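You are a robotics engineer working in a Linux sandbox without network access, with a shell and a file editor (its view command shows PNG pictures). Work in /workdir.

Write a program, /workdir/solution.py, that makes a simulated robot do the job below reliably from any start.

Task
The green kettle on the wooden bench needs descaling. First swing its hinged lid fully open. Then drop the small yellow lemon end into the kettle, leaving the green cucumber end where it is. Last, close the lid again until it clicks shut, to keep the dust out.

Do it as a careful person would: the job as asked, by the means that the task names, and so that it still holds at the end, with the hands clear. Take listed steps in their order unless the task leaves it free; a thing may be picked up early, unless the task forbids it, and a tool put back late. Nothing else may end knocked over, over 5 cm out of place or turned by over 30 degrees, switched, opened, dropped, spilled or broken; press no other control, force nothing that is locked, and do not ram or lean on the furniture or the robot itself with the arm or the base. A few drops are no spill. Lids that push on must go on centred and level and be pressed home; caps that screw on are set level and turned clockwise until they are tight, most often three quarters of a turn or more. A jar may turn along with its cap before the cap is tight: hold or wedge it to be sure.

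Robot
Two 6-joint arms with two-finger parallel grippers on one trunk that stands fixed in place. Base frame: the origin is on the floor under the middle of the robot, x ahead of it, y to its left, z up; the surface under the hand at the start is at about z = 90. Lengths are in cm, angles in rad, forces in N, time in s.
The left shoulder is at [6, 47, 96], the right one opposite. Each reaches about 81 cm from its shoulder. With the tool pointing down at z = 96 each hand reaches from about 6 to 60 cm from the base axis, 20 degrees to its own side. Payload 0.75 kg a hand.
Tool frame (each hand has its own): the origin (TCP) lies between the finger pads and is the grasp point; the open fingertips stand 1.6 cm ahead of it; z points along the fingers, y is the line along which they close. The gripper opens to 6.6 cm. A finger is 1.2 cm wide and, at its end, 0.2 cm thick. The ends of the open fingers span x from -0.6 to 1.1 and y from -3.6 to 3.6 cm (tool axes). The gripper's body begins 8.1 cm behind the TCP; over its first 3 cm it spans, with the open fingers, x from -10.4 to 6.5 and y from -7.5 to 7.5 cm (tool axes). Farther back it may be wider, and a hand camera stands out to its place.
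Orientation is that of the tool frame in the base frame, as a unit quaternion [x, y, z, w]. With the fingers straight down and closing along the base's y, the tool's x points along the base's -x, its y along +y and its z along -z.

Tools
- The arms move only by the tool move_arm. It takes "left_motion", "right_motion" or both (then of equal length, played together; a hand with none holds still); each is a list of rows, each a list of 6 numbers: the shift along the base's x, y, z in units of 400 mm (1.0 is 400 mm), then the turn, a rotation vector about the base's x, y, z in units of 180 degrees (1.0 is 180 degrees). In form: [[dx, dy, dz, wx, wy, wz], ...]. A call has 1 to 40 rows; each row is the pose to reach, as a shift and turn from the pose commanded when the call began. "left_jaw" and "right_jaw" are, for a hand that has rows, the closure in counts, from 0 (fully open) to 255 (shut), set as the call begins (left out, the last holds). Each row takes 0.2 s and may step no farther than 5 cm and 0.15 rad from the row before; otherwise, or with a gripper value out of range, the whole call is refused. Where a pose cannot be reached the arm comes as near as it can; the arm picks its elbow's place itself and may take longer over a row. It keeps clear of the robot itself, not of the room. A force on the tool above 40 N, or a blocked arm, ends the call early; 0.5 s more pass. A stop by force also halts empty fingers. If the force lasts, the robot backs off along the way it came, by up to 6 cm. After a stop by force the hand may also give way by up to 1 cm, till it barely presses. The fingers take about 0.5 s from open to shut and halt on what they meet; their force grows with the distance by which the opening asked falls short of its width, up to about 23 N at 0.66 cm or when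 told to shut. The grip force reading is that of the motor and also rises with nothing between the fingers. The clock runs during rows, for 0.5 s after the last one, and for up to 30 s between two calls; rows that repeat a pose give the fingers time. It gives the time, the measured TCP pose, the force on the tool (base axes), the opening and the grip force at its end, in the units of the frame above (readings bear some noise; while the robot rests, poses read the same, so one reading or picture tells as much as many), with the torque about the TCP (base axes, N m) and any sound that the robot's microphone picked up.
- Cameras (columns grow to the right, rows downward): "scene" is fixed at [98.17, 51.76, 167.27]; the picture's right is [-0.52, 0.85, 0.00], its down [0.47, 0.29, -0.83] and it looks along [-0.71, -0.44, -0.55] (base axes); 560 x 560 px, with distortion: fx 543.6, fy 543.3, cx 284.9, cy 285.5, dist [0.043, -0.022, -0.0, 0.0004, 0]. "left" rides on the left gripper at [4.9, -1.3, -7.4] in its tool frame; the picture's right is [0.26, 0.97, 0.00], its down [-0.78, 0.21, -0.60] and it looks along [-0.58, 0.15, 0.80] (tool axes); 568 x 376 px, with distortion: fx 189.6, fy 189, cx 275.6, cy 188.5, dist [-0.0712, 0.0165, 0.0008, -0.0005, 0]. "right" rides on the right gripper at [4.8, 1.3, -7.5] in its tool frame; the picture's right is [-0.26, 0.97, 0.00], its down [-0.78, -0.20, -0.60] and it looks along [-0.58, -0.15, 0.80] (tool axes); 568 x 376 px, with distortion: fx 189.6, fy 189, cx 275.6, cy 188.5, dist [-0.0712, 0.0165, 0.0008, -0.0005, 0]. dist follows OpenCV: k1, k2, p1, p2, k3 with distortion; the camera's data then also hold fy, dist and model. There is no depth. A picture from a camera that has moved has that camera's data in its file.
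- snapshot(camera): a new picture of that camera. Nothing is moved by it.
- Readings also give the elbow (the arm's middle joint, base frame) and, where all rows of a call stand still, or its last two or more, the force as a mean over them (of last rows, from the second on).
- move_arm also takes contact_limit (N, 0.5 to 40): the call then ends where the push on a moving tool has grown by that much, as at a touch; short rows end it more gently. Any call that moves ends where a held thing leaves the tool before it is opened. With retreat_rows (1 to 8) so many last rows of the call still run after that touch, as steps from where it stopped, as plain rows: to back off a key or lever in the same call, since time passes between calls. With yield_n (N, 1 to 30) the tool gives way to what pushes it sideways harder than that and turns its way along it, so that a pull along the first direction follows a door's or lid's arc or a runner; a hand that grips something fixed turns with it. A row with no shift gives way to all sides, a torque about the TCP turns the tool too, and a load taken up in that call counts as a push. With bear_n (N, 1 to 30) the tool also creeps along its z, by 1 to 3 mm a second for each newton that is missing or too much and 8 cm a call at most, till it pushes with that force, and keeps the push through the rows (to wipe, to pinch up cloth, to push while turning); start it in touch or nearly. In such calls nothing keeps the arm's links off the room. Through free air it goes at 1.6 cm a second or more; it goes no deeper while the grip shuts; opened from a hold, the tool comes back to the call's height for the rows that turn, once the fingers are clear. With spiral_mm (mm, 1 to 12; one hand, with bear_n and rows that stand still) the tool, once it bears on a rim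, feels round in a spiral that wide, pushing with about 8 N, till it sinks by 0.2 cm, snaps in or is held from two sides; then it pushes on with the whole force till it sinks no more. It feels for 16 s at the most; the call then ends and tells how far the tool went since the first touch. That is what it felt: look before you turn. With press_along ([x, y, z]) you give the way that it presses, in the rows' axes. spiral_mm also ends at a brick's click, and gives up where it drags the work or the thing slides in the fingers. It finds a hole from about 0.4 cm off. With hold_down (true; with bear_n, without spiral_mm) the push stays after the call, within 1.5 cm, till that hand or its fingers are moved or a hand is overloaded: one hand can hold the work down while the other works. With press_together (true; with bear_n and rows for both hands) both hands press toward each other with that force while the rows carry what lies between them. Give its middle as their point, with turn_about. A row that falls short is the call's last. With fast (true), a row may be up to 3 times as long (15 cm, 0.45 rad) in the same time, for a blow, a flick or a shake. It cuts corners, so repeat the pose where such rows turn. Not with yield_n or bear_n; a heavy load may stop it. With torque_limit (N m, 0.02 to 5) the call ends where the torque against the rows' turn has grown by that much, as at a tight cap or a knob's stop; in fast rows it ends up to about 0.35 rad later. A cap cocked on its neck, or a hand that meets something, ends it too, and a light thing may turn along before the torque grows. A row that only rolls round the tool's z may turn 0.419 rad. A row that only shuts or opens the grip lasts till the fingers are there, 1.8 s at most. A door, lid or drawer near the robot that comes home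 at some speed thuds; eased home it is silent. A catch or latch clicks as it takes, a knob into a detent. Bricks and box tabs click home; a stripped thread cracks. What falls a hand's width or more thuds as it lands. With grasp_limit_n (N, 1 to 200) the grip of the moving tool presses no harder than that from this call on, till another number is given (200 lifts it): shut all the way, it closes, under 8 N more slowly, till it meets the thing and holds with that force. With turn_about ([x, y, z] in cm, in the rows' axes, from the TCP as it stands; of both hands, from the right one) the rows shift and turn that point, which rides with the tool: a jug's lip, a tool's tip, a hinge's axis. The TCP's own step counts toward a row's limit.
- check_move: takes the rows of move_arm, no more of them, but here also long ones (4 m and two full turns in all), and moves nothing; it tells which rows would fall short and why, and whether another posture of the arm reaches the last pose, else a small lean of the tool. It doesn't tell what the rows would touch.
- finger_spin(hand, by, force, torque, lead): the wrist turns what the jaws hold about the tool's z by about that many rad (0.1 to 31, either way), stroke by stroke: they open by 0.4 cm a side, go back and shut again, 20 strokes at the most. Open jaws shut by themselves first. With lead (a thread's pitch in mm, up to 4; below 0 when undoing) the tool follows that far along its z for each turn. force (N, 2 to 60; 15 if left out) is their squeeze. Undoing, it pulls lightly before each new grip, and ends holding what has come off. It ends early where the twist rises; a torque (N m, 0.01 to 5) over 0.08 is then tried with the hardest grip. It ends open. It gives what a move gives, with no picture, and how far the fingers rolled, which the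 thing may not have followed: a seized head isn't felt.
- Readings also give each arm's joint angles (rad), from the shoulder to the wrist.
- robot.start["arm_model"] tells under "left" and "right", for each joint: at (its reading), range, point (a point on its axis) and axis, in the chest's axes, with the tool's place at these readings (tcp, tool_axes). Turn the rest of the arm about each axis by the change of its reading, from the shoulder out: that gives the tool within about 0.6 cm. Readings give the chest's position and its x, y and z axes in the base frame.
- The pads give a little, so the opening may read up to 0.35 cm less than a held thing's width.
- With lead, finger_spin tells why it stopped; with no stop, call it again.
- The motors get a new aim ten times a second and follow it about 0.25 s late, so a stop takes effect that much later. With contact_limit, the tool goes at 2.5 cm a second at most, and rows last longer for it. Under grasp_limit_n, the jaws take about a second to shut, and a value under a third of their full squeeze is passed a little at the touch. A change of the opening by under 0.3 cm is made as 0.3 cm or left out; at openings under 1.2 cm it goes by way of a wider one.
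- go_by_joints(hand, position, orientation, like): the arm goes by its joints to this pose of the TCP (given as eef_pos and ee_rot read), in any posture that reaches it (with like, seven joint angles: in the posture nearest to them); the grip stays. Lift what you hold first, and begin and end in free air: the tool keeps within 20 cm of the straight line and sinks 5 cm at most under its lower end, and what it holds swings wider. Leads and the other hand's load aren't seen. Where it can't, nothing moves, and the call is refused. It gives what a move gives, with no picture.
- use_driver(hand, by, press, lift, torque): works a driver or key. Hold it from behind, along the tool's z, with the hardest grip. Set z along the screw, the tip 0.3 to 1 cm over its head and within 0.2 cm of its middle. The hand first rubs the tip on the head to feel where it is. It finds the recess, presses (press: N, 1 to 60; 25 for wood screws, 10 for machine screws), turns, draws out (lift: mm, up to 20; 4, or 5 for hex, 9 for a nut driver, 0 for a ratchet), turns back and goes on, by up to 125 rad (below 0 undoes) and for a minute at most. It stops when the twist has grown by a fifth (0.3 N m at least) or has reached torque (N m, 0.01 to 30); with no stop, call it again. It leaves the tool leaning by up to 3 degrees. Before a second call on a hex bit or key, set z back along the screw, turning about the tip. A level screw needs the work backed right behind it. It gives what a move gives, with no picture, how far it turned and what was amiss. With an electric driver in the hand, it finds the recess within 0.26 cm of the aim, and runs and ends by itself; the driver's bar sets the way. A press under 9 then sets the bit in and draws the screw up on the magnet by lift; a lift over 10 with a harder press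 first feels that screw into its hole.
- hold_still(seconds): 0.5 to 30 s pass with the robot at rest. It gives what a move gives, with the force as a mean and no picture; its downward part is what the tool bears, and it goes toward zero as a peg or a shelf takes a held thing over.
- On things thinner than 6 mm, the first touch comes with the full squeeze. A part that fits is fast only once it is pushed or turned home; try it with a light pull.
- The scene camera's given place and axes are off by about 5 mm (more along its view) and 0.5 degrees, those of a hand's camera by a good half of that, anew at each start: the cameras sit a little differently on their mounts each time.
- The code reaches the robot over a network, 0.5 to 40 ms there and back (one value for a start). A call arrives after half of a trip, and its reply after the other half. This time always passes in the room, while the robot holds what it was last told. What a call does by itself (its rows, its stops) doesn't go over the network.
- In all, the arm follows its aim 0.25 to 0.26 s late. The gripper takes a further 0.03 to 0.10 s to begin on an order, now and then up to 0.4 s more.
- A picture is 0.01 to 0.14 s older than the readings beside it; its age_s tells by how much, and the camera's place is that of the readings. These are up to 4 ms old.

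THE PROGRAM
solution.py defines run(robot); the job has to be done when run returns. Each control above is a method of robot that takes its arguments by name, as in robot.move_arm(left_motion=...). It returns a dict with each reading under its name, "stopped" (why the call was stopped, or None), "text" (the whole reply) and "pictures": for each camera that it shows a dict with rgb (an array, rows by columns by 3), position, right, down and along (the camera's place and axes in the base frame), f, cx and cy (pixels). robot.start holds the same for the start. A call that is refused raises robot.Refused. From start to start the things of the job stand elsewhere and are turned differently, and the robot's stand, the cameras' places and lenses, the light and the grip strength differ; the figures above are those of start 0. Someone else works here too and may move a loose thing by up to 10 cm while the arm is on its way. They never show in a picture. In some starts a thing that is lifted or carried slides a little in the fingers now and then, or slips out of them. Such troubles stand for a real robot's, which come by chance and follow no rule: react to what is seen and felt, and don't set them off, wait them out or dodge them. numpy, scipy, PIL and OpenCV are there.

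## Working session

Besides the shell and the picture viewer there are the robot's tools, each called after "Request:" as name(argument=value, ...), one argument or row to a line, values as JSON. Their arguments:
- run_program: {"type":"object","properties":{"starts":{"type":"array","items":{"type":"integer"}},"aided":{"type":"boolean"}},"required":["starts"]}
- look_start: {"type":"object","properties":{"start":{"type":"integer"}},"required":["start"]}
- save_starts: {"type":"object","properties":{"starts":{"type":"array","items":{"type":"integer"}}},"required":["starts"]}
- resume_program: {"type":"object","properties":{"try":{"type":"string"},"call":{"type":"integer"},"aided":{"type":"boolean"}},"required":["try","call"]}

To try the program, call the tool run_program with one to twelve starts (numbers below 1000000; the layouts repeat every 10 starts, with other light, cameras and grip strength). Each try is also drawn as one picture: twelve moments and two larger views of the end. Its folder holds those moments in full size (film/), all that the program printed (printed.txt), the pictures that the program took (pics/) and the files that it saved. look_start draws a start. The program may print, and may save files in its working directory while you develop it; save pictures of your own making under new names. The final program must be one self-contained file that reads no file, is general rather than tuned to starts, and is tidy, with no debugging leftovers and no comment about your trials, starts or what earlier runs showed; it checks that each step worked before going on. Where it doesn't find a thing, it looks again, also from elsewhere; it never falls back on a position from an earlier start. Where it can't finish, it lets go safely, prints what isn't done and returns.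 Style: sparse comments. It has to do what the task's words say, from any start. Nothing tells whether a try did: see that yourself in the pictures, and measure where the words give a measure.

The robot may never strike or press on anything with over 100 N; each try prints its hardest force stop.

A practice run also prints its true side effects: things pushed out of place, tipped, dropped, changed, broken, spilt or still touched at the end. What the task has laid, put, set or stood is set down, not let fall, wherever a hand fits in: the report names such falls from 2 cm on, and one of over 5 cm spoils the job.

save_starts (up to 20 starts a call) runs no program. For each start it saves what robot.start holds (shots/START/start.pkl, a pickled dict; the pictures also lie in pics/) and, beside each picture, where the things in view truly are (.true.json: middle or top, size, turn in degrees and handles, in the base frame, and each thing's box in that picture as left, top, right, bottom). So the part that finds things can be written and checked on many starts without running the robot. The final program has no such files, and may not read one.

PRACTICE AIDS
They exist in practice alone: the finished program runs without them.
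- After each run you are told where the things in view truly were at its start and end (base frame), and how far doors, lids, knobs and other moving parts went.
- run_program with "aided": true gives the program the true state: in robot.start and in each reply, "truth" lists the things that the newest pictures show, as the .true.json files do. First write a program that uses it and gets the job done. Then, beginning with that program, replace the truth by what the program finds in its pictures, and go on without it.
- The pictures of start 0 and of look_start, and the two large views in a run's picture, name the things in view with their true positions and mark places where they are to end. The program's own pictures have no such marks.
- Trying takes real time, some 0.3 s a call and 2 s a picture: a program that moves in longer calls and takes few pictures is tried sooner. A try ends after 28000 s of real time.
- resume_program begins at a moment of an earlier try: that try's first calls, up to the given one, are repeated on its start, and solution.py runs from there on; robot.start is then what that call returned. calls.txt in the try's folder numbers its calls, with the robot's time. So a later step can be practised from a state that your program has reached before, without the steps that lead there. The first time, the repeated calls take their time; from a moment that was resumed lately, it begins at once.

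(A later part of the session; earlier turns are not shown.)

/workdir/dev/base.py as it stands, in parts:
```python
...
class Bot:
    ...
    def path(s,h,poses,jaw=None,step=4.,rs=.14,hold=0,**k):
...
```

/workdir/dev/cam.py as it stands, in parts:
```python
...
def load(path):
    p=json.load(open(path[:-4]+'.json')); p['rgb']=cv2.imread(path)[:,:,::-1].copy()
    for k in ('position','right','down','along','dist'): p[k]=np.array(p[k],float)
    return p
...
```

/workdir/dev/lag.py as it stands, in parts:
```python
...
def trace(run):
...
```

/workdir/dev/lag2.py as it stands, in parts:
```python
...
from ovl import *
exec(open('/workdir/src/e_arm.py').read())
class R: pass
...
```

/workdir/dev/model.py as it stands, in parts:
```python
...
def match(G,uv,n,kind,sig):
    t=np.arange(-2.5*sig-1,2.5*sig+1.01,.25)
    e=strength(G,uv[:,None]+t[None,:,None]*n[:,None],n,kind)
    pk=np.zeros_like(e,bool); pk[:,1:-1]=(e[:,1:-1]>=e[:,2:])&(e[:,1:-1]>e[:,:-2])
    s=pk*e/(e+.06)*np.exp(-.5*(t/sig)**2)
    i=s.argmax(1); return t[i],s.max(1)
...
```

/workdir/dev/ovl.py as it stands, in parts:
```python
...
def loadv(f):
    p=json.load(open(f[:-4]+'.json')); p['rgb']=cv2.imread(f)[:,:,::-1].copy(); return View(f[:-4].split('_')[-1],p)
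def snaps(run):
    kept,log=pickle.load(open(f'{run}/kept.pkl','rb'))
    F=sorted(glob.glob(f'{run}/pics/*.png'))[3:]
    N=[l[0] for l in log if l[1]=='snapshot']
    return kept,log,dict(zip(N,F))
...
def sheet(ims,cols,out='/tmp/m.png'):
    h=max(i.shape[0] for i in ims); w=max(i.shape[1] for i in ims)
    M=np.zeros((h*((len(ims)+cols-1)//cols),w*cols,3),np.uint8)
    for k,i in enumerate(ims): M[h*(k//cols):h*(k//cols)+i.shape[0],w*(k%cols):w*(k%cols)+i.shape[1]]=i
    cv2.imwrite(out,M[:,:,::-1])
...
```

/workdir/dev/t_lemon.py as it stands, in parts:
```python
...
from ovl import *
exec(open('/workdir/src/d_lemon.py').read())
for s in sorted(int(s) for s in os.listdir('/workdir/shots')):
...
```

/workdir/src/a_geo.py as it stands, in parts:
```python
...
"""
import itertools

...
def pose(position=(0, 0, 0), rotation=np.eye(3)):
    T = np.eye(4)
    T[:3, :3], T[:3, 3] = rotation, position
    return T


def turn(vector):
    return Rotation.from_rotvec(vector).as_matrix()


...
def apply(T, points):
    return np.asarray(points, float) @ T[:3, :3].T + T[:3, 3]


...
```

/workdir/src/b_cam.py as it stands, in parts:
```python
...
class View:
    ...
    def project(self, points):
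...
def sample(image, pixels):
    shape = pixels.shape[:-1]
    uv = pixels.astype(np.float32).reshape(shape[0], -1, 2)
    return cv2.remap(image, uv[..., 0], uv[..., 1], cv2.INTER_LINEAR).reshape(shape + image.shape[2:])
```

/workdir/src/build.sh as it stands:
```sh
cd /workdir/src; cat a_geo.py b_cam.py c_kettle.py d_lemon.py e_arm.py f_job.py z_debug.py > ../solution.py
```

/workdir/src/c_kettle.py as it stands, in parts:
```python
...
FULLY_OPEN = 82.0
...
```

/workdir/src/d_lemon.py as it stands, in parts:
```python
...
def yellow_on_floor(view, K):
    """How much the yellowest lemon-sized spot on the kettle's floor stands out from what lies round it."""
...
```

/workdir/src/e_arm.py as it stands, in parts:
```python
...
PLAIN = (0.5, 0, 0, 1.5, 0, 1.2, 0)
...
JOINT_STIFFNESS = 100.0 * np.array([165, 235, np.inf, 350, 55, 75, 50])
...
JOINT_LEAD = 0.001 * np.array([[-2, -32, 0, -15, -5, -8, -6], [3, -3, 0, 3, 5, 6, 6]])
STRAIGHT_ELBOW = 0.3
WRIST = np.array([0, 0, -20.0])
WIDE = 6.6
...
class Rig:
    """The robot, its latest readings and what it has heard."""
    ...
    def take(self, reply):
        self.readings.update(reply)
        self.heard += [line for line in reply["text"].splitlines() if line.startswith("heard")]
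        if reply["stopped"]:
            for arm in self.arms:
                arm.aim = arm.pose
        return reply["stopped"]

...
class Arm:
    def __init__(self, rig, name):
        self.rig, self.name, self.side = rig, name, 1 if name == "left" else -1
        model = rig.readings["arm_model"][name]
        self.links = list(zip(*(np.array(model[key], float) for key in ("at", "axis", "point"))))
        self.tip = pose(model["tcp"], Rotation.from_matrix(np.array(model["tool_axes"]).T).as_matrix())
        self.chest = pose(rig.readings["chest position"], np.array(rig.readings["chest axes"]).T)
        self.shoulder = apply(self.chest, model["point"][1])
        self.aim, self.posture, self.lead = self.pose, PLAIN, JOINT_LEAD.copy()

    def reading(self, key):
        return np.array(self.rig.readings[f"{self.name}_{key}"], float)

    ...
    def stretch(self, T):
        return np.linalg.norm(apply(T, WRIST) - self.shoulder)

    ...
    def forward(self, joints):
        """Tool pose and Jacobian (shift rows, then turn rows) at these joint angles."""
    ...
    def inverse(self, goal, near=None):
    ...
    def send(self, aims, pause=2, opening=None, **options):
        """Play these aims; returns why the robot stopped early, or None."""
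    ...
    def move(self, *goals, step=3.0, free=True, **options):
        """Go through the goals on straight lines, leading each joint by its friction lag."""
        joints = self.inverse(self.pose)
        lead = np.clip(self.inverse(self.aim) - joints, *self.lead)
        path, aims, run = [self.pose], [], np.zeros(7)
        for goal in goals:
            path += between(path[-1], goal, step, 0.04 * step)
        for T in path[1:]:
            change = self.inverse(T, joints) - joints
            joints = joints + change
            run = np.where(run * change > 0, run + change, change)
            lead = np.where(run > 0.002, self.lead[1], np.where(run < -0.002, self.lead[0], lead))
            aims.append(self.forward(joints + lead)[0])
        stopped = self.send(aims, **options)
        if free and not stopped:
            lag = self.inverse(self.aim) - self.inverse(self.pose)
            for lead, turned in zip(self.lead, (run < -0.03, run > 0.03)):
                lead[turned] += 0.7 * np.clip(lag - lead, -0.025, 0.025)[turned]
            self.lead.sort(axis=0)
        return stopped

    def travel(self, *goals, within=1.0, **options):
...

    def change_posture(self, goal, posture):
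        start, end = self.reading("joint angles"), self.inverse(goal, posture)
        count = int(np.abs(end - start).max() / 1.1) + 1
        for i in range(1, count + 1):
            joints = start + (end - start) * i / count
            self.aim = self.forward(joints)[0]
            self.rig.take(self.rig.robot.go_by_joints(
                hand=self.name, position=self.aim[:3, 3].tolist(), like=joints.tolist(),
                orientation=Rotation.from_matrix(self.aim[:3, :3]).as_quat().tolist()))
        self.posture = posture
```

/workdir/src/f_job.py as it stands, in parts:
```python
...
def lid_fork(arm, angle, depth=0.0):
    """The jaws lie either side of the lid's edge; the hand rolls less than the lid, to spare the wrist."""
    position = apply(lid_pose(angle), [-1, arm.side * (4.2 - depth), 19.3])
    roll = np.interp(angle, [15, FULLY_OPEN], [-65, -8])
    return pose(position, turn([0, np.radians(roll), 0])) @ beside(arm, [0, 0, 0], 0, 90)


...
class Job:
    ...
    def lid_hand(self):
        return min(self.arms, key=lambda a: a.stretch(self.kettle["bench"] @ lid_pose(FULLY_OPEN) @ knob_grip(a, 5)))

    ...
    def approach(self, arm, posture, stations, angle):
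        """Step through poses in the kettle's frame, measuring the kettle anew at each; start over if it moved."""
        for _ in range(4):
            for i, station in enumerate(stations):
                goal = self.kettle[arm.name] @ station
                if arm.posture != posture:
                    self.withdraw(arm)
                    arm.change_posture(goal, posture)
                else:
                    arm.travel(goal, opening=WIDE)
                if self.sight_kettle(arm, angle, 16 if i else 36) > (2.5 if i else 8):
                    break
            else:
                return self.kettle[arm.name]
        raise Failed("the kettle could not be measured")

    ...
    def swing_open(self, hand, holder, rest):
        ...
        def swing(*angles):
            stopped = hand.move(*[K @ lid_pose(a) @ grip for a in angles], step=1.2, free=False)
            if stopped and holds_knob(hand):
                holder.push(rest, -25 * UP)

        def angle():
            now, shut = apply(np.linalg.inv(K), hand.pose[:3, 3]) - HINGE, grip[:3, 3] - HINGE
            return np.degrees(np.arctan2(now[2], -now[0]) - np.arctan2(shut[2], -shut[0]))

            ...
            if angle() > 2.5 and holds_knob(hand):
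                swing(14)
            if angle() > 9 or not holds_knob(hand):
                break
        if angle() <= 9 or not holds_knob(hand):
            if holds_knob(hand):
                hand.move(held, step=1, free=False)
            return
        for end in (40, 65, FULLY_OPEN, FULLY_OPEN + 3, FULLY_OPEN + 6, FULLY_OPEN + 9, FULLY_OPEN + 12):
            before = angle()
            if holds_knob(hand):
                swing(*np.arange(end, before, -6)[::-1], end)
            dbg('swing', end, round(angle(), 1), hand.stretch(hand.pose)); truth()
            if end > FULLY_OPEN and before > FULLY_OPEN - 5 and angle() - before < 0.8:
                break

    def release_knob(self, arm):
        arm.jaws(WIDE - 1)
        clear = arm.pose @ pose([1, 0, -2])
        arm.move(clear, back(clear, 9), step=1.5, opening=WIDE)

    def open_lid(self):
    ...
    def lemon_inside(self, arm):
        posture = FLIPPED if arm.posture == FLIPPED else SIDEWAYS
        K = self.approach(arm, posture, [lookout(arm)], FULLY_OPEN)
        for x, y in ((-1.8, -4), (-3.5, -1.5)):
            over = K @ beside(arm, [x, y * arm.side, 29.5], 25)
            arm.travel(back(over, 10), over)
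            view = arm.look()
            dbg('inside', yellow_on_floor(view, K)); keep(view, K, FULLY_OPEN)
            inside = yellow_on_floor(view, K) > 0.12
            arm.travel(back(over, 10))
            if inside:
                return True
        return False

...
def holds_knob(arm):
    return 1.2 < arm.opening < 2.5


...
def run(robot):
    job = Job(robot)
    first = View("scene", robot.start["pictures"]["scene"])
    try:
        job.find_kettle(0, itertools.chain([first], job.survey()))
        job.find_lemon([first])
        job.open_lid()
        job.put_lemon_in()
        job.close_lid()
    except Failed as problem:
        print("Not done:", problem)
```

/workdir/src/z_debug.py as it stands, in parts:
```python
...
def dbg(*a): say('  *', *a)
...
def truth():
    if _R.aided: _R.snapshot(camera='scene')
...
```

```bash
cd /workdir; cat > /tmp/t.py <<'E'
import sys; sys.path.insert(0,'/workdir/dev')
from lag2 import *
import lag2
np.set_printoptions(precision=0,suppress=True,formatter={'float':lambda x:f'{x:5.0f}'},linewidth=200)
def rows2(run):
    kept,log=pickle.load(open(f'{run}/kept.pkl','rb'))
    r=R(); r.start=pickle.load(open('/workdir/shots/0/start.pkl','rb')); rig=Rig(r); out=[]; bad=set()
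    for n,k,a,rep in log:
        if k=='snapshot': continue
        name=a.get('hand') or ('left' if 'left_motion' in a else 'right'); arm=rig.arms[name=='right']
        before=arm.reading('joint angles')
        if k=='go_by_joints': arm.aim=pose(a['position'],Rotation.from_quat(a['orientation']).as_matrix())
        else:
            m=a[name+'_motion'][-1]; arm.aim=pose(arm.aim[:3,3]+40*np.array(m[:3]),turn(np.pi*np.array(m[3:]))@arm.aim[:3,:3])
        rig.take(rep)
        if rep['stopped']: break
        q=arm.reading('joint angles'); J=arm.forward(q)[1]
        tau=-J.T@np.r_[arm.reading('force'),100*arm.reading('ft_torque')]
        out.append((n,name,k,q,q-before,arm.inverse(arm.aim)-arm.inverse(arm.pose),tau,arm.stretch(arm.pose)))
    return out
for run in ('runs/014_start0','runs/015_start2'):
  O=rows2(run); I=[0,1,3,4,5,6]
  lag=np.array([o[5] for o in O]); tau=np.array([o[6] for o in O])
  for j in I:
    A=np.c_[tau[:,j],np.ones(len(O))]; c=np.linalg.lstsq(A,lag[:,j],rcond=None)[0]; print(j,'k',round(1/c[0]/100),'off',round(1000*c[1],1),'res',round(1000*np.std(lag[:,j]-A@c),1),'std',round(1000*np.std(lag[:,j]),1))
for n,name,k,q,d,lag,tau,st in O:
    if np.abs(d).max()>.01 and k[0]=='m': print(f'{n:3d} {name[0]} {k[:2]} st {st:.0f} q',100*q[[1,3]],'d',1000*d[I],'lag',1000*lag[I],'tau/k',1000*(tau/JOINT_STIFFNESS)[I])
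E
python3 /tmp/t.py
```

```text
0 k -6564 off 0.7 res 3.8 std 3.8
1 k 223 off -15.7 res 11.7 std 18.0
3 k 501 off -5.6 res 6.7 std 9.9
4 k 109 off 5.6 res 10.4 std 13.0
5 k 1261 off -0.7 res 6.1 std 6.4
6 k 27 off -1.4 res 6.7 std 7.5
0 k -8969 off 0.9 res 3.8 std 3.8
1 k 237 off -13.3 res 10.6 std 18.3
3 k 482 off -7.7 res 5.8 std 10.1
4 k 118 off 2.8 res 8.3 std 11.4
5 k 3786 off -0.3 res 5.1 std 5.1
6 k 19 off 0.5 res 6.3 std 8.7
  8 r mo st 51 q [   26   134] d [  224   334  -290   -71  -201     4] lag [    2    -1   -22    -9     1    10] tau/k [   -5    -0   -11    13   -33    -1]
 10 r mo st 50 q [   29   138] d [  110    31    38   -46   -94    29] lag [    1    -1   -10    -3     3     3] tau/k [    3     7     3    -5    -1    -2]
 11 r mo st 49 q [   31   145] d [    0    16    70   161   -39  -187] lag [   -1     4    12     0    -5    -4] tau/k [    6    29    20   -21    17     4]
 13 l mo st 53 q [   38   122] d [    4   552  -529   297  -417  -207] lag [    5    -2   -17    13    -3     2] tau/k [  -22     9    -6    25    47     0]
 15 l mo st 53 q [   44   122] d [  174    61     0    28   192   -51] lag [    7    -7    -9     9     7    -5] tau/k [  -19     8    -5    19    47     0]
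 17 l mo st 54 q [   48   117] d [   77    44   -52   -89    73    51] lag [    5    -1   -18     5     2     2] tau/k [  -18     4    -8    21    53    -0]
 18 l mo st 53 q [   49   124] d [    0     7    70    57     9  -110] lag [    5     7    11    -4     2     4] tau/k [   17    26    15   -35   -18     4]
 19 l mo st 53 q [   49   123] d [   -3     1    -2     5     2   -11] lag [    7     9     6   -11    -4    17] tau/k [   -1    24     8   -18     9     6]
 22 l mo st 53 q [   49   123] d [   -2     0     0    18     2     3] lag [    2   -35   -11    26    -1   -11] tau/k [    9   -11    -3    19    -9    -4]
 23 l mo st 54 q [   53   114] d [  -12    39   -91    12   -42   252] lag [   -2    -4   -11     7    -6    14] tau/k [  -24    11    -5    19    49     3]
 24 l mo st 56 q [   64    94] d [  -27   106  -204    66   -51   518] lag [    0    -9    -3    12     0     9] tau/k [    5     7     5   -10   -12     3]
 26 l mo st 58 q [   76    74] d [  -24   124  -199    79    16   489] lag [    2    -6   -11     8     0     7] tau/k [  -32    14    -1    14    71     3]
 28 l mo st 59 q [   85    61] d [  -12    89  -127    42    31   309] lag [    2    -6   -12     8     4    17] tau/k [  -31    18     2     7    77     4]
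 30 l mo st 59 q [   86    59] d [    2    12   -23     1     4    42] lag [    8    -5    -9    14     9    27] tau/k [  -25    18     2     8    92     7]
 32 l mo st 60 q [   88    57] d [    0    16   -19    11    -2    48] lag [    6    -5   -10     7    19    34] tau/k [   28     8     5    -6   -15     8]
 34 l mo st 59 q [   88    58] d [    3     0    12     2    19    20] lag [    2    -3   -26     4     1    17] tau/k [    9     4     3    -8   -19     2]
 35 l mo st 58 q [   80    82] d [ -192   -71   243    34  -220  -114] lag [   -3   -53     2     8    -3    -6] tau/k [   36   -23    -1    -7   -90     0]
 36 r mo st 50 q [   29   137] d [    0   -12   -91  -152    52   177] lag [   -1   -36   -22    -4     2    10] tau/k [   -2   -19   -10    11    -5    -2]
 37 r mo st 44 q [   -3   170] d [ -178  -320   328    96   163  -149] lag [   -0   -34     0    -0    -3     5] tau/k [    5    -3    10   -14    30     1]
 38 l mo st 44 q [  -18   173] d [   -5  -977   899  -539   360 -1260] lag [   -0   -28    -5     1    -1     2] tau/k [   20    -6     9   -18   -37    -1]
 40 r mo st 47 q [   -1   154] d [ -170    17  -162   -17   197    58] lag [   -3    -4   -14     3    -1     7] tau/k [  -11     1    -7     8   -22    -1]
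 45 l mo st 37 q [  -37   202] d [  -53  -177   311    58   166   -94] lag [   -1   -18    -7     1     5    -3] tau/k [    0    -0    11    -2    38    -0]
 47 l mo st 35 q [  -21   210] d [   -1   156    80    -7  -230     0] lag [   -0     4    -4    -0     0    -6] tau/k [   -0     8     5    -1     2    -0]
 49 l mo st 35 q [  -10   212] d [  -11   115    26    12  -128   -21] lag [   -2     2     1    -1    -8    -2] tau/k [   -4    10     7    -3     6     0]
 51 l mo st 34 q [   -6   213] d [   -2    38     7     0   -48    -4] lag [   -2    -1     2    -3    -7     1] tau/k [   -6    11     8    -6     8    -1]
 52 l mo st 34 q [    0   213] d [    0    60     2    -2   -60     0] lag [   -3     2     2     3   -11    -1] tau/k [   -0    14     5    -1    -2     1]
 53 l mo st 34 q [    0   213] d [    7     0     2     4    -9    14] lag [  -10     2    -3    -3     1   -11] tau/k [   -6    13     8   -10     7    -3]
 54 l mo st 35 q [  -13   212] d [   -7  -129   -18    -6   158   -10] lag [   -3   -30   -11    -3     2    -3] tau/k [   -2   -13    -5    -4     3    -1]
 55 l mo st 46 q [   -9   159] d [   42    40  -528   -13   134    24] lag [    2     4   -19     4     2    -2] tau/k [    4    -5   -15     2   -39    -1]
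 57 l mo st 54 q [   27   115] d [   -3   358  -433     5    78    -7] lag [   -2     0   -22     2     6     0] tau/k [   -4   -10   -18    -2   -53     1]
 58 l mo st 53 q [   27   121] d [    0     0    56    -9   -48    11] lag [   -1   -32    -1     8    -8    -4] tau/k [    2     3    14     0    45    -1]
 61 l mo st 45 q [  -20   165] d [    2  -473   438     7    36    -9] lag [   -3   -30    -0     2     1    -3] tau/k [   -1     0    14    -1    46    -1]
 65 l mo st 55 q [   33   103] d [  433   511  -707  -464  -220   573] lag [    1    -2   -11    10   -10    -6] tau/k [   -8    -4   -14    10   -52    -2]
 67 l mo st 52 q [    8   128] d [ -140  -254   246   108   113  -114] lag [    4   -31   -13    -5     2    10] tau/k [   15    -3    13    -9    54     1]
 68 l mo st 53 q [   21   123] d [  124   134   -54   -54  -159    41] lag [    3    -3   -19     4    -2     1] tau/k [  -10    -3   -13    13   -46     1]
 70 l mo st 50 q [   -2   138] d [ -143  -234   157    66   168   -67] lag [   -3   -34    -1     8    -5    -5] tau/k [    8    -4     8    -5    33     1]
 74 l mo st 48 q [  -23   150] d [ -251  -213   115   112   243   -97] lag [   -1   -24    -3     6     1    -2] tau/k [    9    -3    11   -15    45     1]
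```

```bash
cd /workdir; python3 - <<'E'
s=open('src/e_arm.py').read()
s=s.replace("""                arm.aim = arm.pose
""","""                arm.aim, arm.adrift = arm.pose, True
""")
s=s.replace("self.aim, self.posture, self.lead = self.pose, PLAIN, JOINT_LEAD.copy()","self.aim, self.adrift, self.posture, self.lead = self.pose, False, PLAIN, JOINT_LEAD.copy()")
s=s.replace("""            aims.append(self.forward(joints + lead)[0])
        stopped = self.send(aims, **options)
        if free and not stopped:
            lag = self.inverse(self.aim) - self.inverse(self.pose)
            for lead, turned in zip(self.lead, (run < -0.03, run > 0.03)):
                lead[turned] += 0.7 * np.clip(lag - lead, -0.025, 0.025)[turned]
            self.lead.sort(axis=0)
        return stopped
""","""            aims.append(self.forward(np.clip(joints + lead, -JOINT_LIMIT, JOINT_LIMIT))[0])
        stopped = self.send(aims, **options)
        if free and not stopped:
            self.learn(run)
        return stopped

    def learn(self, run):
        \"\"\"Update the leads from a move through free air; after a stop, the robot's own aim is unknown and set anew.\"\"\"
        lag = self.inverse(self.aim) - self.inverse(self.pose)
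        if self.adrift or np.abs(lag - np.clip(lag, *JOINT_LEAD)).max() > 0.035:
            dbg('resync', self.adrift, 1000 * lag)
            with contextlib.suppress(self.rig.robot.Refused):
                self.go_by_joints(self.inverse(self.pose))
            return
        for lead, usual, turned in zip(self.lead, JOINT_LEAD, (run < -0.03, run > 0.03)):
            lead[turned] += 0.5 * (np.clip(lag, usual - 0.015, usual + 0.015) - lead)[turned]
        self.lead.sort(axis=0)
""")
s=s.replace("""    def change_posture(self, goal, posture):
        start, end = self.reading("joint angles"), self.inverse(goal, posture)
        count = int(np.abs(end - start).max() / 1.1) + 1
        for i in range(1, count + 1):
            joints = start + (end - start) * i / count
            self.aim = self.forward(joints)[0]
            self.rig.take(self.rig.robot.go_by_joints(
                hand=self.name, position=self.aim[:3, 3].tolist(), like=joints.tolist(),
                orientation=Rotation.from_matrix(self.aim[:3, :3]).as_quat().tolist()))
        self.posture = posture
""","""    def go_by_joints(self, joints):
        T = self.forward(joints)[0]
        reply = self.rig.robot.go_by_joints(hand=self.name, position=T[:3, 3].tolist(), like=joints.tolist(),
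                                            orientation=Rotation.from_matrix(T[:3, :3]).as_quat().tolist())
        self.aim, self.adrift = T, False
        self.rig.take(reply)

    def change_posture(self, goal, posture):
        \"\"\"Go to goal in joint space; the wrist is flipped with the arm turned away from the middle.\"\"\"
        start, end = self.reading("joint angles"), self.inverse(goal, posture)
        way = [start, end]
        if start[5] * end[5] < 0:
            way[1:1] = [np.r_[min(joints[0], 0.1), joints[1:]] for joints in way]
        for a, b in zip(way, way[1:]):
            for joints in np.linspace(a, b, int(np.ceil(np.abs(b - a).max() / 1.1)) + 1)[1:]:
                self.go_by_joints(joints)
        self.posture = posture
""")
s=s.replace("STRAIGHT_ELBOW = 0.3\n","JOINT_LIMIT = 2.99\nSTRAIGHT_ELBOW = 0.3\n")
open('src/e_arm.py','w').write(s)
s=open('src/a_geo.py').read()
s=s.replace("import itertools","import contextlib\nimport itertools")
open('src/a_geo.py','w').write(s)
s=open('src/f_job.py').read()
s=s.replace("""                    arm.change_posture(goal, posture)
                else:
                    arm.travel(goal, opening=WIDE)
""","""                    arm.change_posture(goal, posture)
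                if arm.opening < WIDE - 0.3 or np.abs(goal - arm.pose).max() > 1.5:
                    arm.travel(goal, opening=WIDE, within=1.5)
""")
a=s.index("        for end in (40, 65,"); b=s.index("    def release_knob")
s=s[:a]+"""        for end in (40, 65, FULLY_OPEN, FULLY_OPEN + 3, FULLY_OPEN + 6, FULLY_OPEN + 9):
            before, opening = angle(), hand.opening
            if holds_knob(hand):
                swing(*np.arange(end, before, -6)[::-1], end)
            dbg('swing', end, round(angle(), 1), hand.stretch(hand.pose)); truth()
            at_stop = angle() - before < 1.8 or hand.opening < opening - 0.04
            if end > FULLY_OPEN and angle() > FULLY_OPEN and at_stop:
                break

"""+s[b:]
s=s.replace("roll = np.interp(angle, [15, FULLY_OPEN], [-65, -8])","roll = np.interp(angle, [22, FULLY_OPEN], [-57, -8])")
s=s.replace("        job.open_lid()\n        job.put","        job.open_lid()\n        job.lemon_inside(job.lid_hand())\n        job.put")
s=s.replace("yellow_on_floor(view, K) > 0.12","yellow_on_floor(view, K) > 0.06")
open('src/f_job.py','w').write(s)
E
sh src/build.sh
```

```text
(no output)
```

Request:
run_program(
  starts=[2,4,1],
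  aided=true,
)

```text
start 2: the program ran to its end; ended at 153 s after 110 calls; force stops 0; side effects: none; picture: runs/016_start2/film.png
truly, at the start (base frame, cm): kettle lid middle [46.6, 4.0, 109.9], turned to -0.0 degrees (shut 0.0, open 82.0); lemon end middle [34.4, 18.2, 90.9], turned -87.0 degrees; kettle middle [49.4, 4.0, 99.8], turned 0.0 degrees; coffee bean tin middle [39.0, 66.0, 95.0], turned -90.0 degrees; cucumber end middle [40.0, 30.0, 90.9], turned 90.0 degrees; pasta drying rack middle [37.0, -74.0, 105.0], turned 0.0 degrees; washed lettuce leaf middle [59.0, -47.6, 92.7], turned 7.0 degrees; kitchen scale tare button middle [56.4, 58.5, 91.9], slid to -0.0 (shut 0.0, open 0.2); washed lettuce leaf middle [59.0, -39.8, 92.7], turned 1.0 degrees; beech board middle [59.0, -40.0, 90.7], turned -90.0 degrees; washed lettuce leaf middle [59.0, -32.0, 92.7], turned -5.0 degrees; orange half middle [63.0, 43.0, 93.0], turned 90.0 degrees; orange half middle [63.0, 35.0, 93.0], turned 90.0 degrees; juice glass middle [59.0, 24.5, 94.8], turned -90.0 degrees; pasta dough piece middle [54.5, -20.5, 90.8], turned -95.0 degrees
truly, at the end (base frame, cm): kettle lid middle [46.3, 4.1, 109.9], turned to -0.0 degrees (shut 0.0, open 82.0); kettle middle [49.1, 4.1, 99.8], turned 0.0 degrees; cucumber end middle [40.0, 30.0, 90.9], turned 90.0 degrees; kettle switch middle [51.6, -5.5, 92.2], turned to 0.0 degrees (shut 0.0, open 14.0); pasta dough piece middle [54.5, -10.0, 90.8], turned -86.0 degrees; juice glass middle [59.0, 24.5, 94.8], turned -90.0 degrees; pasta dough piece middle [54.5, -20.5, 90.8], turned -95.0 degrees; lid middle [73.0, 24.5, 110.3], turned -90.0 degrees; ground beef ball middle [67.2, -12.0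, 92.8], turned -97.0 degrees; washed lettuce leaf middle [59.0, -32.0, 92.7], turned -5.0 degrees; orange half middle [63.0, 35.0, 93.0], turned 90.0 degrees; ground beef ball middle [69.6, -16.6, 92.9], turned -103.0 degrees; soda bottle middle [73.0, 24.5, 100.4], turned -90.0 degrees; small plate middle [70.0, -13.0, 90.9], turned -90.0 degrees; ground beef ball middle [72.6, -12.3, 92.5], turned -78.0 degrees; orange half middle [63.0, 43.0, 93.0], turned 90.0 degrees
truly, parts that move: kettle lid turns from 0 (shut) to 82 (open) degrees: -0 at the start, -0 to 82 on the way, -0 at the end; kitchen scale tare button slides from 0 (shut) to 2 (open) mm: -0 at the start, -0 to -0 on the way, -0 at the end; citrus press ram slides from 0 (shut) to 94 (open) mm: 0 at the start, 0 to 0 on the way, 0 at the end; coffee mill wheel turns from 0 (shut) to 360 (open) degrees: -0 at the start, -0 to -0 on the way, -0 at the end; patty press handle turns from 0 (shut) to 104 (open) degrees: -0 at the start, -0 to -0 on the way, -0 at the end; kettle switch turns from 0 (shut) to 14 (open) degrees: -0 at the start, -0 to -0 on the way, 0 at the end

start 4: the program ran to its end; ended at 127 s after 97 calls; force stops 0; side effects: none; picture: runs/016_start4/film.png
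truly, at the start (base frame, cm): kettle lid middle [46.6, -11.0, 109.9], turned to -0.0 degrees (shut 0.0, open 82.0); lemon end middle [33.9, 17.8, 90.9], turned 15.0 degrees; kettle middle [49.4, -11.0, 99.8], turned 0.0 degrees; coffee bean tin middle [39.0, 51.0, 95.0], turned -90.0 degrees; cucumber end middle [40.0, 30.8, 90.9], turned 90.0 degrees; kitchen scale tare button middle [56.4, 43.5, 91.9], slid to -0.0 (shut 0.0, open 0.2); pasta dough piece middle [54.5, -35.5, 90.8], turned -95.0 degrees; washed lettuce leaf middle [59.0, -47.0, 92.7], turned -5.0 degrees; washed lettuce leaf middle [59.0, -54.8, 92.7], turned 1.0 degrees; beech board middle [59.0, -55.0, 90.7], turned -90.0 degrees; washed lettuce leaf middle [59.0, -62.6, 92.7], turned 7.0 degrees; pasta dough piece middle [54.5, -25.0, 90.8], turned -86.0 degrees; kettle switch middle [51.8, -20.7, 92.2], turned to -0.0 degrees (shut 0.0, open 14.0); kitchen scale middle [65.0, 49.0, 90.9], turned -90.0 degrees; orange half middle [63.0, 28.0, 93.0], turned 90.0 degrees
truly, at the end (base frame, cm): kettle lid middle [51.5, -11.3, 115.6], turned to 82.0 degrees (shut 0.0, open 82.0); kettle middle [49.3, -11.3, 99.8], turned -2.0 degrees; cucumber end middle [40.0, 30.8, 90.9], turned 90.0 degrees; kettle switch middle [51.4, -21.0, 92.2], turned to 0.0 degrees (shut 0.0, open 14.0); pasta dough piece middle [54.5, -25.0, 90.8], turned -86.0 degrees; juice glass middle [59.0, 9.5, 94.8], turned -90.0 degrees
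truly, parts that move: kettle lid turns from 0 (shut) to 82 (open) degrees: -0 at the start, -0 to 82 on the way, 82 at the end; kitchen scale tare button slides from 0 (shut) to 2 (open) mm: -0 at the start, -0 to -0 on the way, -0 at the end; kettle switch turns from 0 (shut) to 14 (open) degrees: -0 at the start, -0 to -0 on the way, 0 at the end; patty press handle turns from 0 (shut) to 104 (open) degrees: -0 at the start, -0 to -0 on the way, -0 at the end
Not done: the lemon end was not found

start 1: the program ran to its end; ended at 196 s after 139 calls; force stops 0; side effects: none; picture: runs/016_start1/film.png
truly, at the start (base frame, cm): kettle lid middle [46.6, -1.0, 109.9], turned to -0.0 degrees (shut 0.0, open 82.0); lemon end middle [41.4, 31.5, 90.9], turned 61.0 degrees; kettle middle [49.4, -1.0, 99.8], turned 0.0 degrees; coffee bean tin middle [39.0, 61.0, 95.0], turned -90.0 degrees; cucumber end middle [46.5, 32.0, 90.9], turned 90.0 degrees; kitchen scale tare button middle [56.4, 53.5, 91.9], slid to -0.0 (shut 0.0, open 0.2); pasta drying rack middle [37.0, -79.0, 105.0], turned 0.0 degrees; washed lettuce leaf middle [59.0, -44.8, 92.7], turned 1.0 degrees; washed lettuce leaf middle [59.0, -52.6, 92.7], turned 7.0 degrees; beech board middle [59.0, -45.0, 90.7], turned -90.0 degrees; washed lettuce leaf middle [59.0, -37.0, 92.7], turned -5.0 degrees; pasta dough piece middle [54.5, -25.5, 90.8], turned -95.0 degrees; orange half middle [63.0, 38.0, 93.0], turned 90.0 degrees; orange half middle [63.0, 30.0, 93.0], turned 90.0 degrees; kitchen scale middle [65.0, 59.0, 90.9], turned -90.0 degrees
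truly, at the end (base frame, cm): kettle lid middle [46.0, -0.4, 109.9], turned to -0.0 degrees (shut 0.0, open 82.0); kettle middle [48.8, -0.3, 99.8], turned 3.0 degrees; kettle switch middle [51.8, -9.9, 92.2], turned to 0.0 degrees (shut 0.0, open 14.0); pasta dough piece middle [54.5, -15.0, 90.8], turned -86.0 degrees; cucumber end middle [46.5, 32.0, 90.9], turned 90.0 degrees; pasta dough piece middle [54.5, -25.5, 90.8], turned -95.0 degrees; juice glass middle [59.0, 19.5, 94.8], turned -90.0 degrees; lid middle [73.0, 19.5, 110.3], turned -90.0 degrees; ground beef ball middle [67.2, -17.0, 92.8], turned -97.0 degrees; washed lettuce leaf middle [59.0, -37.0, 92.7], turned -5.0 degrees; orange half middle [63.0, 30.0, 93.0], turned 90.0 degrees; ground beef ball middle [69.6, -21.6, 92.9], turned -103.0 degrees; small plate middle [70.0, -18.0, 90.9], turned -90.0 degrees; soda bottle middle [73.0, 19.5, 100.4], turned -90.0 degrees; ground beef ball middle [72.6, -17.3, 92.5], turned -78.0 degrees; orange half middle [63.0, 38.0, 93.0], turned 90.0 degrees
truly, parts that move: kettle lid turns from 0 (shut) to 82 (open) degrees: -0 at the start, -0 to 82 on the way, -0 at the end; kitchen scale tare button slides from 0 (shut) to 2 (open) mm: -0 at the start, -0 to -0 on the way, -0 at the end; coffee mill wheel turns from 0 (shut) to 360 (open) degrees: -0 at the start, -0 to -0 on the way, -0 at the end; citrus press ram slides from 0 (shut) to 94 (open) mm: 0 at the start, 0 to 0 on the way, 0 at the end; kettle switch turns from 0 (shut) to 14 (open) degrees: -0 at the start, -0 to -0 on the way, 0 at the end; patty press handle turns from 0 (shut) to 104 (open) degrees: -0 at the start, -0 to -0 on the way, -0 at the end
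```

```bash
cd /workdir; cat > dev/tr.py <<'E'
import sys,re
# compact trace: python3 dev/tr.py run [from [to]]
run=sys.argv[1]; a=int(sys.argv[2]) if len(sys.argv)>2 else 0; b=int(sys.argv[3]) if len(sys.argv)>3 else 9999
n=0; last=''
for l in open(run+'/trace.txt'):
    l=l.rstrip(); m=re.match(r'#(\d+)',l)
    if m: n=int(m[1])
    if not a<=n<=b: continue
    if ' snap ' in l:
        t=l.split(' ',3)[3] if l.count(' ')>2 else ''
        parts=[p for p in t.split('; ') if p not in last]
        last+=t if False else ''; last=t
        l=' '.join(l.split(' ')[:3])+' '+'; '.join(parts)
    l=re.sub(r'(\d\.\d\d)\d+',r'\1',l); l=re.sub(r' +',' ',l).replace('[ ','[').replace(' ]',']')
    if l.startswith(' * see'):
        m=re.match(r' \* see (\w+) (\S+) (\[.*?\]) (\[.*?\]) off (\[.*?\]) (\S+)',l); l=f' * see {m[2]} off {m[5]} {m[6]}'
    print(l,end='' if ' snap ' in l else '\n')
E
for s in 2 4 1; do echo "== $s"; grep -E "inside|resync|swing|pull|knob|press|stopped|heard|angle" runs/016_start$s/trace.txt | sed 's/\([0-9]\.[0-9][0-9]\)[0-9]*/\1/g' | tr '\n' ' ' | tr -s ' '; echo; done; python3 dev/tr.py runs/016_start2 72
```

```text
== 2
 * knob 9.0 [ 0.4 -0.16 -0.08] 1.78 * pull 10 0.2 1.76 * pull 12 0.5 1.78 * pull 14 3.4 1.76 * swing 40 40.1 56.41 * swing 65 66.1 58.37 * swing 82.0 84.6 59.42 * swing 85.0 84.9 59.43 * lid angle 82.0 * inside 0.01 * inside 0.01 * lid angle 82.0 #70 move l [ 44.79 4.18 111.46] F [ 15. -15. 6.] op 4.45 ['heard: thud'] * inside 0.06 * lid angle 82.0 #104 move l [ 45.11 4.2 113.44] F [ 3. -5. 13.] op 1.83 ['heard: click'] * press 12 #106 move l [ 44.95 3.98 116.29] F [-3. 2. -3.] op 0.0 stopped in row 4 (left hand): the held thing left the tool; the commanded pose is now the measured one * resync True [ -5.54 -23.59 0. 15.46 7.98 6.35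 -10.37] * final angle -0.5 
== 4
 * knob 10.0 [-0.21 0.13 -0.02] 1.83 * pull 10 0.2 1.83 * pull 12 0.2 1.83 * pull 14 0.3 1.83 * pull 16 3.0 1.86 * swing 40 41.5 53.17 * swing 65 68.0 55.16 * swing 82.0 85.6 56.09 * swing 85.0 85.9 56.12 * lid angle 82.0 * inside 0.00 * inside 0.00 * lid angle 82.0 #66 move l [ 46.27 -10.27 111.83] F [-14. 18. -7.] op 4.44 ['heard: thud'] * inside 0.00 * inside 0.00 
== 1
 * knob 2 [ 0.69 -0.06 -0.27] 1.77 * pull 10 0.6 1.77 * pull 12 1.0 1.71 * pull 14 2.0 1.62 #24 move l [ 43.27 -2.72 113.24] F [-5. 4. -2.] op 0.0 stopped in row 2 (left hand): the held thing left the tool; the commanded pose is now the measured one * pull 16 7.6 0.0 * resync True [ -1.39 -28.71 0. 8.42 -7.23 -2.18 -3.45] * resync True [ -4.91 -11.2 0. 14.34 10.12 1.96 -22.49] * lid angle 0 * knob 5.5 [ 0.73 -0.11 -0.25] 1.77 * pull 10 0.3 1.77 * pull 12 2.9 1.77 * swing 40 40.5 56.72 * swing 65 66.9 58.52 * swing 82.0 82.9 59.37 * swing 85.0 83.5 59.54 * lid angle 82.0 * inside 0.00 * inside 0.00 * lid angle 82.0 #99 move l [ 44.94 -0.83 111.59] F [ 17. -20. 9.] op 4.47 ['heard: thud'] * inside 0.06 * lid angle 82.0 #132 move l [ 44.1 -1.35 112.15] F [-1. -0. 8.] op 2.06 ['heard: click'] * press 8 #134 move l [ 44.12 -1.47 115.22] F [ 4. -4. 4.] op 0.0 stopped in row 5 (left hand): the held thing left the tool; the commanded pose is now the measured one * resync True [ -7.03 -17.37 0. -5.19 3.77 9.06 -8.04] * final angle -0.5 
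#72 go_b l [36.78 16.56 115.77] F [0. -1. 6.] op 4.45
#73 go_b l [40.71 20.06 120.54] F [1. -3. 5.] op 4.45
#74 move l [40.75 20.12 120.49] F [-2. -1. 2.] op 6.55
#75 snap left lid 81.9; lem [46.9, 2.6, 92.3] -67.0; ket [49.3, 4.2, 99.8] 2.0 * see 82.0 off [0.13 0.24 0.41] 0.71
#76 move l [44.92 -0.21 119.83] F [-16. 15. -11.] op 6.55
#77 snap left  * inside 0.06
#78 move l [42.43 8.46 123.79] F [14. -12. 9.] op 6.55
#79 move l [40.31 20.5 121.09] F [13. -7. 6.] op 6.55
#80 snap left  * see 82.0 off [0.02 -0.01 -0.01] 0.71
 * lid angle 82.0
#81 snap left  * see 82.0 off [0. 0.01 0.01] 0.72
#82 move l [50.57 16.46 116.77] F [-17. 4. -3.] op 6.55
#83 snap left  * see 82.0 off [0.07 0.27 0.21] 0.68
#84 move l [50.65 8.54 117.35] F [-17. 9. -4.] op 6.55
#85 snap scene #86 move l [50.67 8.5 117.37] F [-10. 4. -2.] op 3.15
#87 snap scene #88 move l [47.58 8.34 114.63] F [19. -8. -1.] op 3.16
#89 snap scene lid 36.0#90 move l [45.95 8.46 113.43] F [13. -5. 1.] op 3.11
#91 snap scene lid 20.5#92 move l [45.2 10.1 112.28] F [14. -8. 2.] op 3.14
#93 snap scene lid 11.5#94 move l [45.5 12.28 111.46] F [15. -8. -1.] op 3.15
#95 snap scene lid 2.9#96 move l [45.42 18.26 112.6] F [17. -6. -1.] op 3.15
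#97 move l [40.41 20.74 121.41] F [1. -0. -8.] op 6.55
#98 snap left  * see 3 off [-0.35 -0.02 0.28] 0.66
#99 move l [43.41 8.94 117.41] F [-12. 8. -5.] op 6.55
#100 snap left  * see 3 off [0.05 0.15 -0.36] 0.53
#101 move l [44.95 4.2 116.44] F [-13. 11. -6.] op 4.47
#102 move l [45.08 4.12 113.83] F [4. -1. 6.] op 2.1
#103 move l [45.18 4.2 113.73] F [4. -5. 11.] op 1.81
#104 move l [45.11 4.2 113.44] F [3. -5. 13.] op 1.83 ['heard: click']
 * press 12
#105 snap scene lid -0.0#106 move l [44.95 3.98 116.29] F [-3. 2. -3.] op 0.0 stopped in row 4 (left hand): the held thing left the tool; the commanded pose is now the measured one
#107 move l [43.17 9.73 118.65] F [15. -11. 5.] op 6.59
 * resync True [-5.54 -23.59 0. 15.46 7.98 6.35 -10.37]
#108 go_b l [43.17 9.73 118.43] F [-2. 1. 2.] op 6.59
#109 snap left lem [46.7, 2.5, 92.3] -68.0; ket [49.1, 4.1, 99.8] 0.0 * see 0 off [-0.18 -0.05 -0.02] 0.52
 * final angle -0.5
#110 move l [39.31 22.78 121.74] F [14. -6. 6.] op 6.59
```

```bash
cd /workdir; cat > dev/floor.py <<'E'
import sys; sys.path.insert(0,'/workdir/dev')
from ovl import *
exec(open('/workdir/src/d_lemon.py').read())
import re
ims=[]
for run in sys.argv[1:]:
  kept,log,F=snaps(run); L=open(run+'/trace.txt').read().split('\n')
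  for i,l in enumerate(L):
    if '* inside' not in l: continue
    n=int(re.match(r'#(\d+)',L[i-1])[1]) if 'snap' in L[i-1] else int(re.match(r'#(\d+)',L[i-1])[1])+1
    K=[k for k in kept if k[0]==n][0][2]; v=loadv(F[n])
    g=np.arange(-9,9.01,.1); X,Y=np.meshgrid(g,g)
    im=cv2.resize(sample(v.rgb,v.project(apply(K,np.stack([X,Y,0*X+2.5],-1)))),(250,250))
    cv2.putText(im,f'{run[-7:]} #{n} {yellow_on_floor(v,K):.2f}',(3,14),0,.5,(0,255,255)); ims.append(im)
    print(run,n,L[i-1][:90],apply(np.linalg.inv(K),v.eye))
sheet(ims,5)
E
python3 dev/floor.py runs/016_start2 runs/016_start4 runs/016_start1; python3 dev/tr.py runs/016_start4 50 76
```

```text
runs/016_start2 42 #42 snap left lid 81.9; lem [34.4, 18.2, 90.9] -87.0; ket [49.3, 4.2, 99.8] 2.0 [-1.85  0.9  36.8 ]
runs/016_start2 45 #45 snap left lid 81.9; lem [34.4, 18.2, 90.9] -87.0; ket [49.3, 4.2, 99.8] 2.0 [-3.43  3.5  37.04]
runs/016_start2 77 #77 snap left lid 81.9; lem [46.9, 2.6, 92.3] -67.0; ket [49.3, 4.2, 99.8] 2.0 [-1.75  0.7  36.65]
runs/016_start4 41 #41 snap right lid 82.0; lem [33.9, 17.8, 90.9] 15.0; ket [49.3, -11.3, 99.8] -2.0 [-1.78 -0.99 37.14]
runs/016_start4 44 #44 snap right lid 82.0; lem [33.9, 17.8, 90.9] 15.0; ket [49.3, -11.3, 99.8] -2.0 [-3.47 -3.42 37.17]
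runs/016_start4 70 #70 snap right lid 82.0; lem [49.6, -15.4, 92.3] 19.0; ket [49.3, -11.3, 99.8] -2.0 [-1.7  -0.94 36.86]
runs/016_start4 73 #73 snap right lid 82.0; lem [49.6, -15.4, 92.3] 19.0; ket [49.3, -11.3, 99.8] -2.0 [-3.54 -3.5  37.01]
runs/016_start1 69 #69 snap left lid 81.9; lem [41.4, 31.5, 90.9] 61.0; ket [49.0, -0.2, 99.8] 6.0 [-1.85  0.88 36.97]
runs/016_start1 72 #72 snap left lid 81.9; lem [41.4, 31.5, 90.9] 61.0; ket [49.0, -0.2, 99.8] 6.0 [-3.46  3.39 37.08]
runs/016_start1 106 #106 snap left lid 81.9; lem [46.8, -2.7, 92.3] 13.0; ket [49.0, -0.2, 99.8] 6.0 [-1.64  0.78 36.79]
#50 move l [36.72 1.64 115.06] F [3. -1. -5.] op 6.55
#51 snap left lid 82.0; lem [33.9, 17.8, 90.9] 15.0; ket [49.3, -11.3, 99.8] -2.0 * see 82.0 off [1.9 -0.39 -0.84] 0.75
#52 move l [29.53 23.2 105.69] F [7. -8. 2.] op 6.55
#53 snap left  * lemon 15 [33.38 18.21 90.] [array([38.64, 30.75, 90.])]
#54 move l [30.6 20.94 99.41] F [0. -1. 6.] op 6.55
#55 snap left  * lemon 8 [33.9 18.2 89.44] [array([38.55, 30.71, 90.])]
#56 move l [32.45 19.63 94.53] F [0. 0. 7.] op 6.55
#57 snap left  * lemon 3.5 [34.12 18.35 89.46] [array([38.5 , 30.61, 90.])]
#58 move l [33.05 19.53 93.2] F [-2. 0. 5.] op 5.45
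#59 move l [33.62 18.87 91.82] F [-9. 10. 20.] op 5.45
#60 move l [33.11 18.09 91.75] F [-12. 2. 11.] op 2.7
 * grasp [-0.29 -0.91 -0.44] 2.7
#61 move l [32.21 20.41 95.82] F [1. -3. -9.] op 2.67
#62 move l [40.43 -2.2 112.54] F [-9. 12. -3.] op 2.55
#63 snap right lem [40.6, -3.9, 112.5] 20.0 * see 82.0 off [-0.03 -0.05 0.] 0.71
#64 move l [46.23 -10.23 111.8] F [-15. 20. -8.] op 2.55
#65 snap scene lem [46.4, -11.8, 111.7] 20.0#66 move l [46.27 -10.27 111.83] F [-14. 18. -7.] op 4.44 ['heard: thud']
#67 move l [38.38 1.16 114.55] F [11. -15. 3.] op 4.44
#68 snap right lem [49.6, -15.4, 92.3] 19.0 * see 82.0 off [0.01 0.02 -0.01] 0.71
#69 move r [44.29 -6.94 119.59] F [-15. -10. -8.] op 6.61
#70 snap right  * inside 0.00
#71 move r [42.22 -15.54 123.69] F [15. 9. 9.] op 6.61
#72 move r [42.36 -9.43 119.8] F [-13. -9. -9.] op 6.61
#73 snap right  * inside 0.00
#74 move r [40.09 -18.06 123.94] F [15. 8. 9.] op 6.61
#75 snap scene #76 snap left 
```

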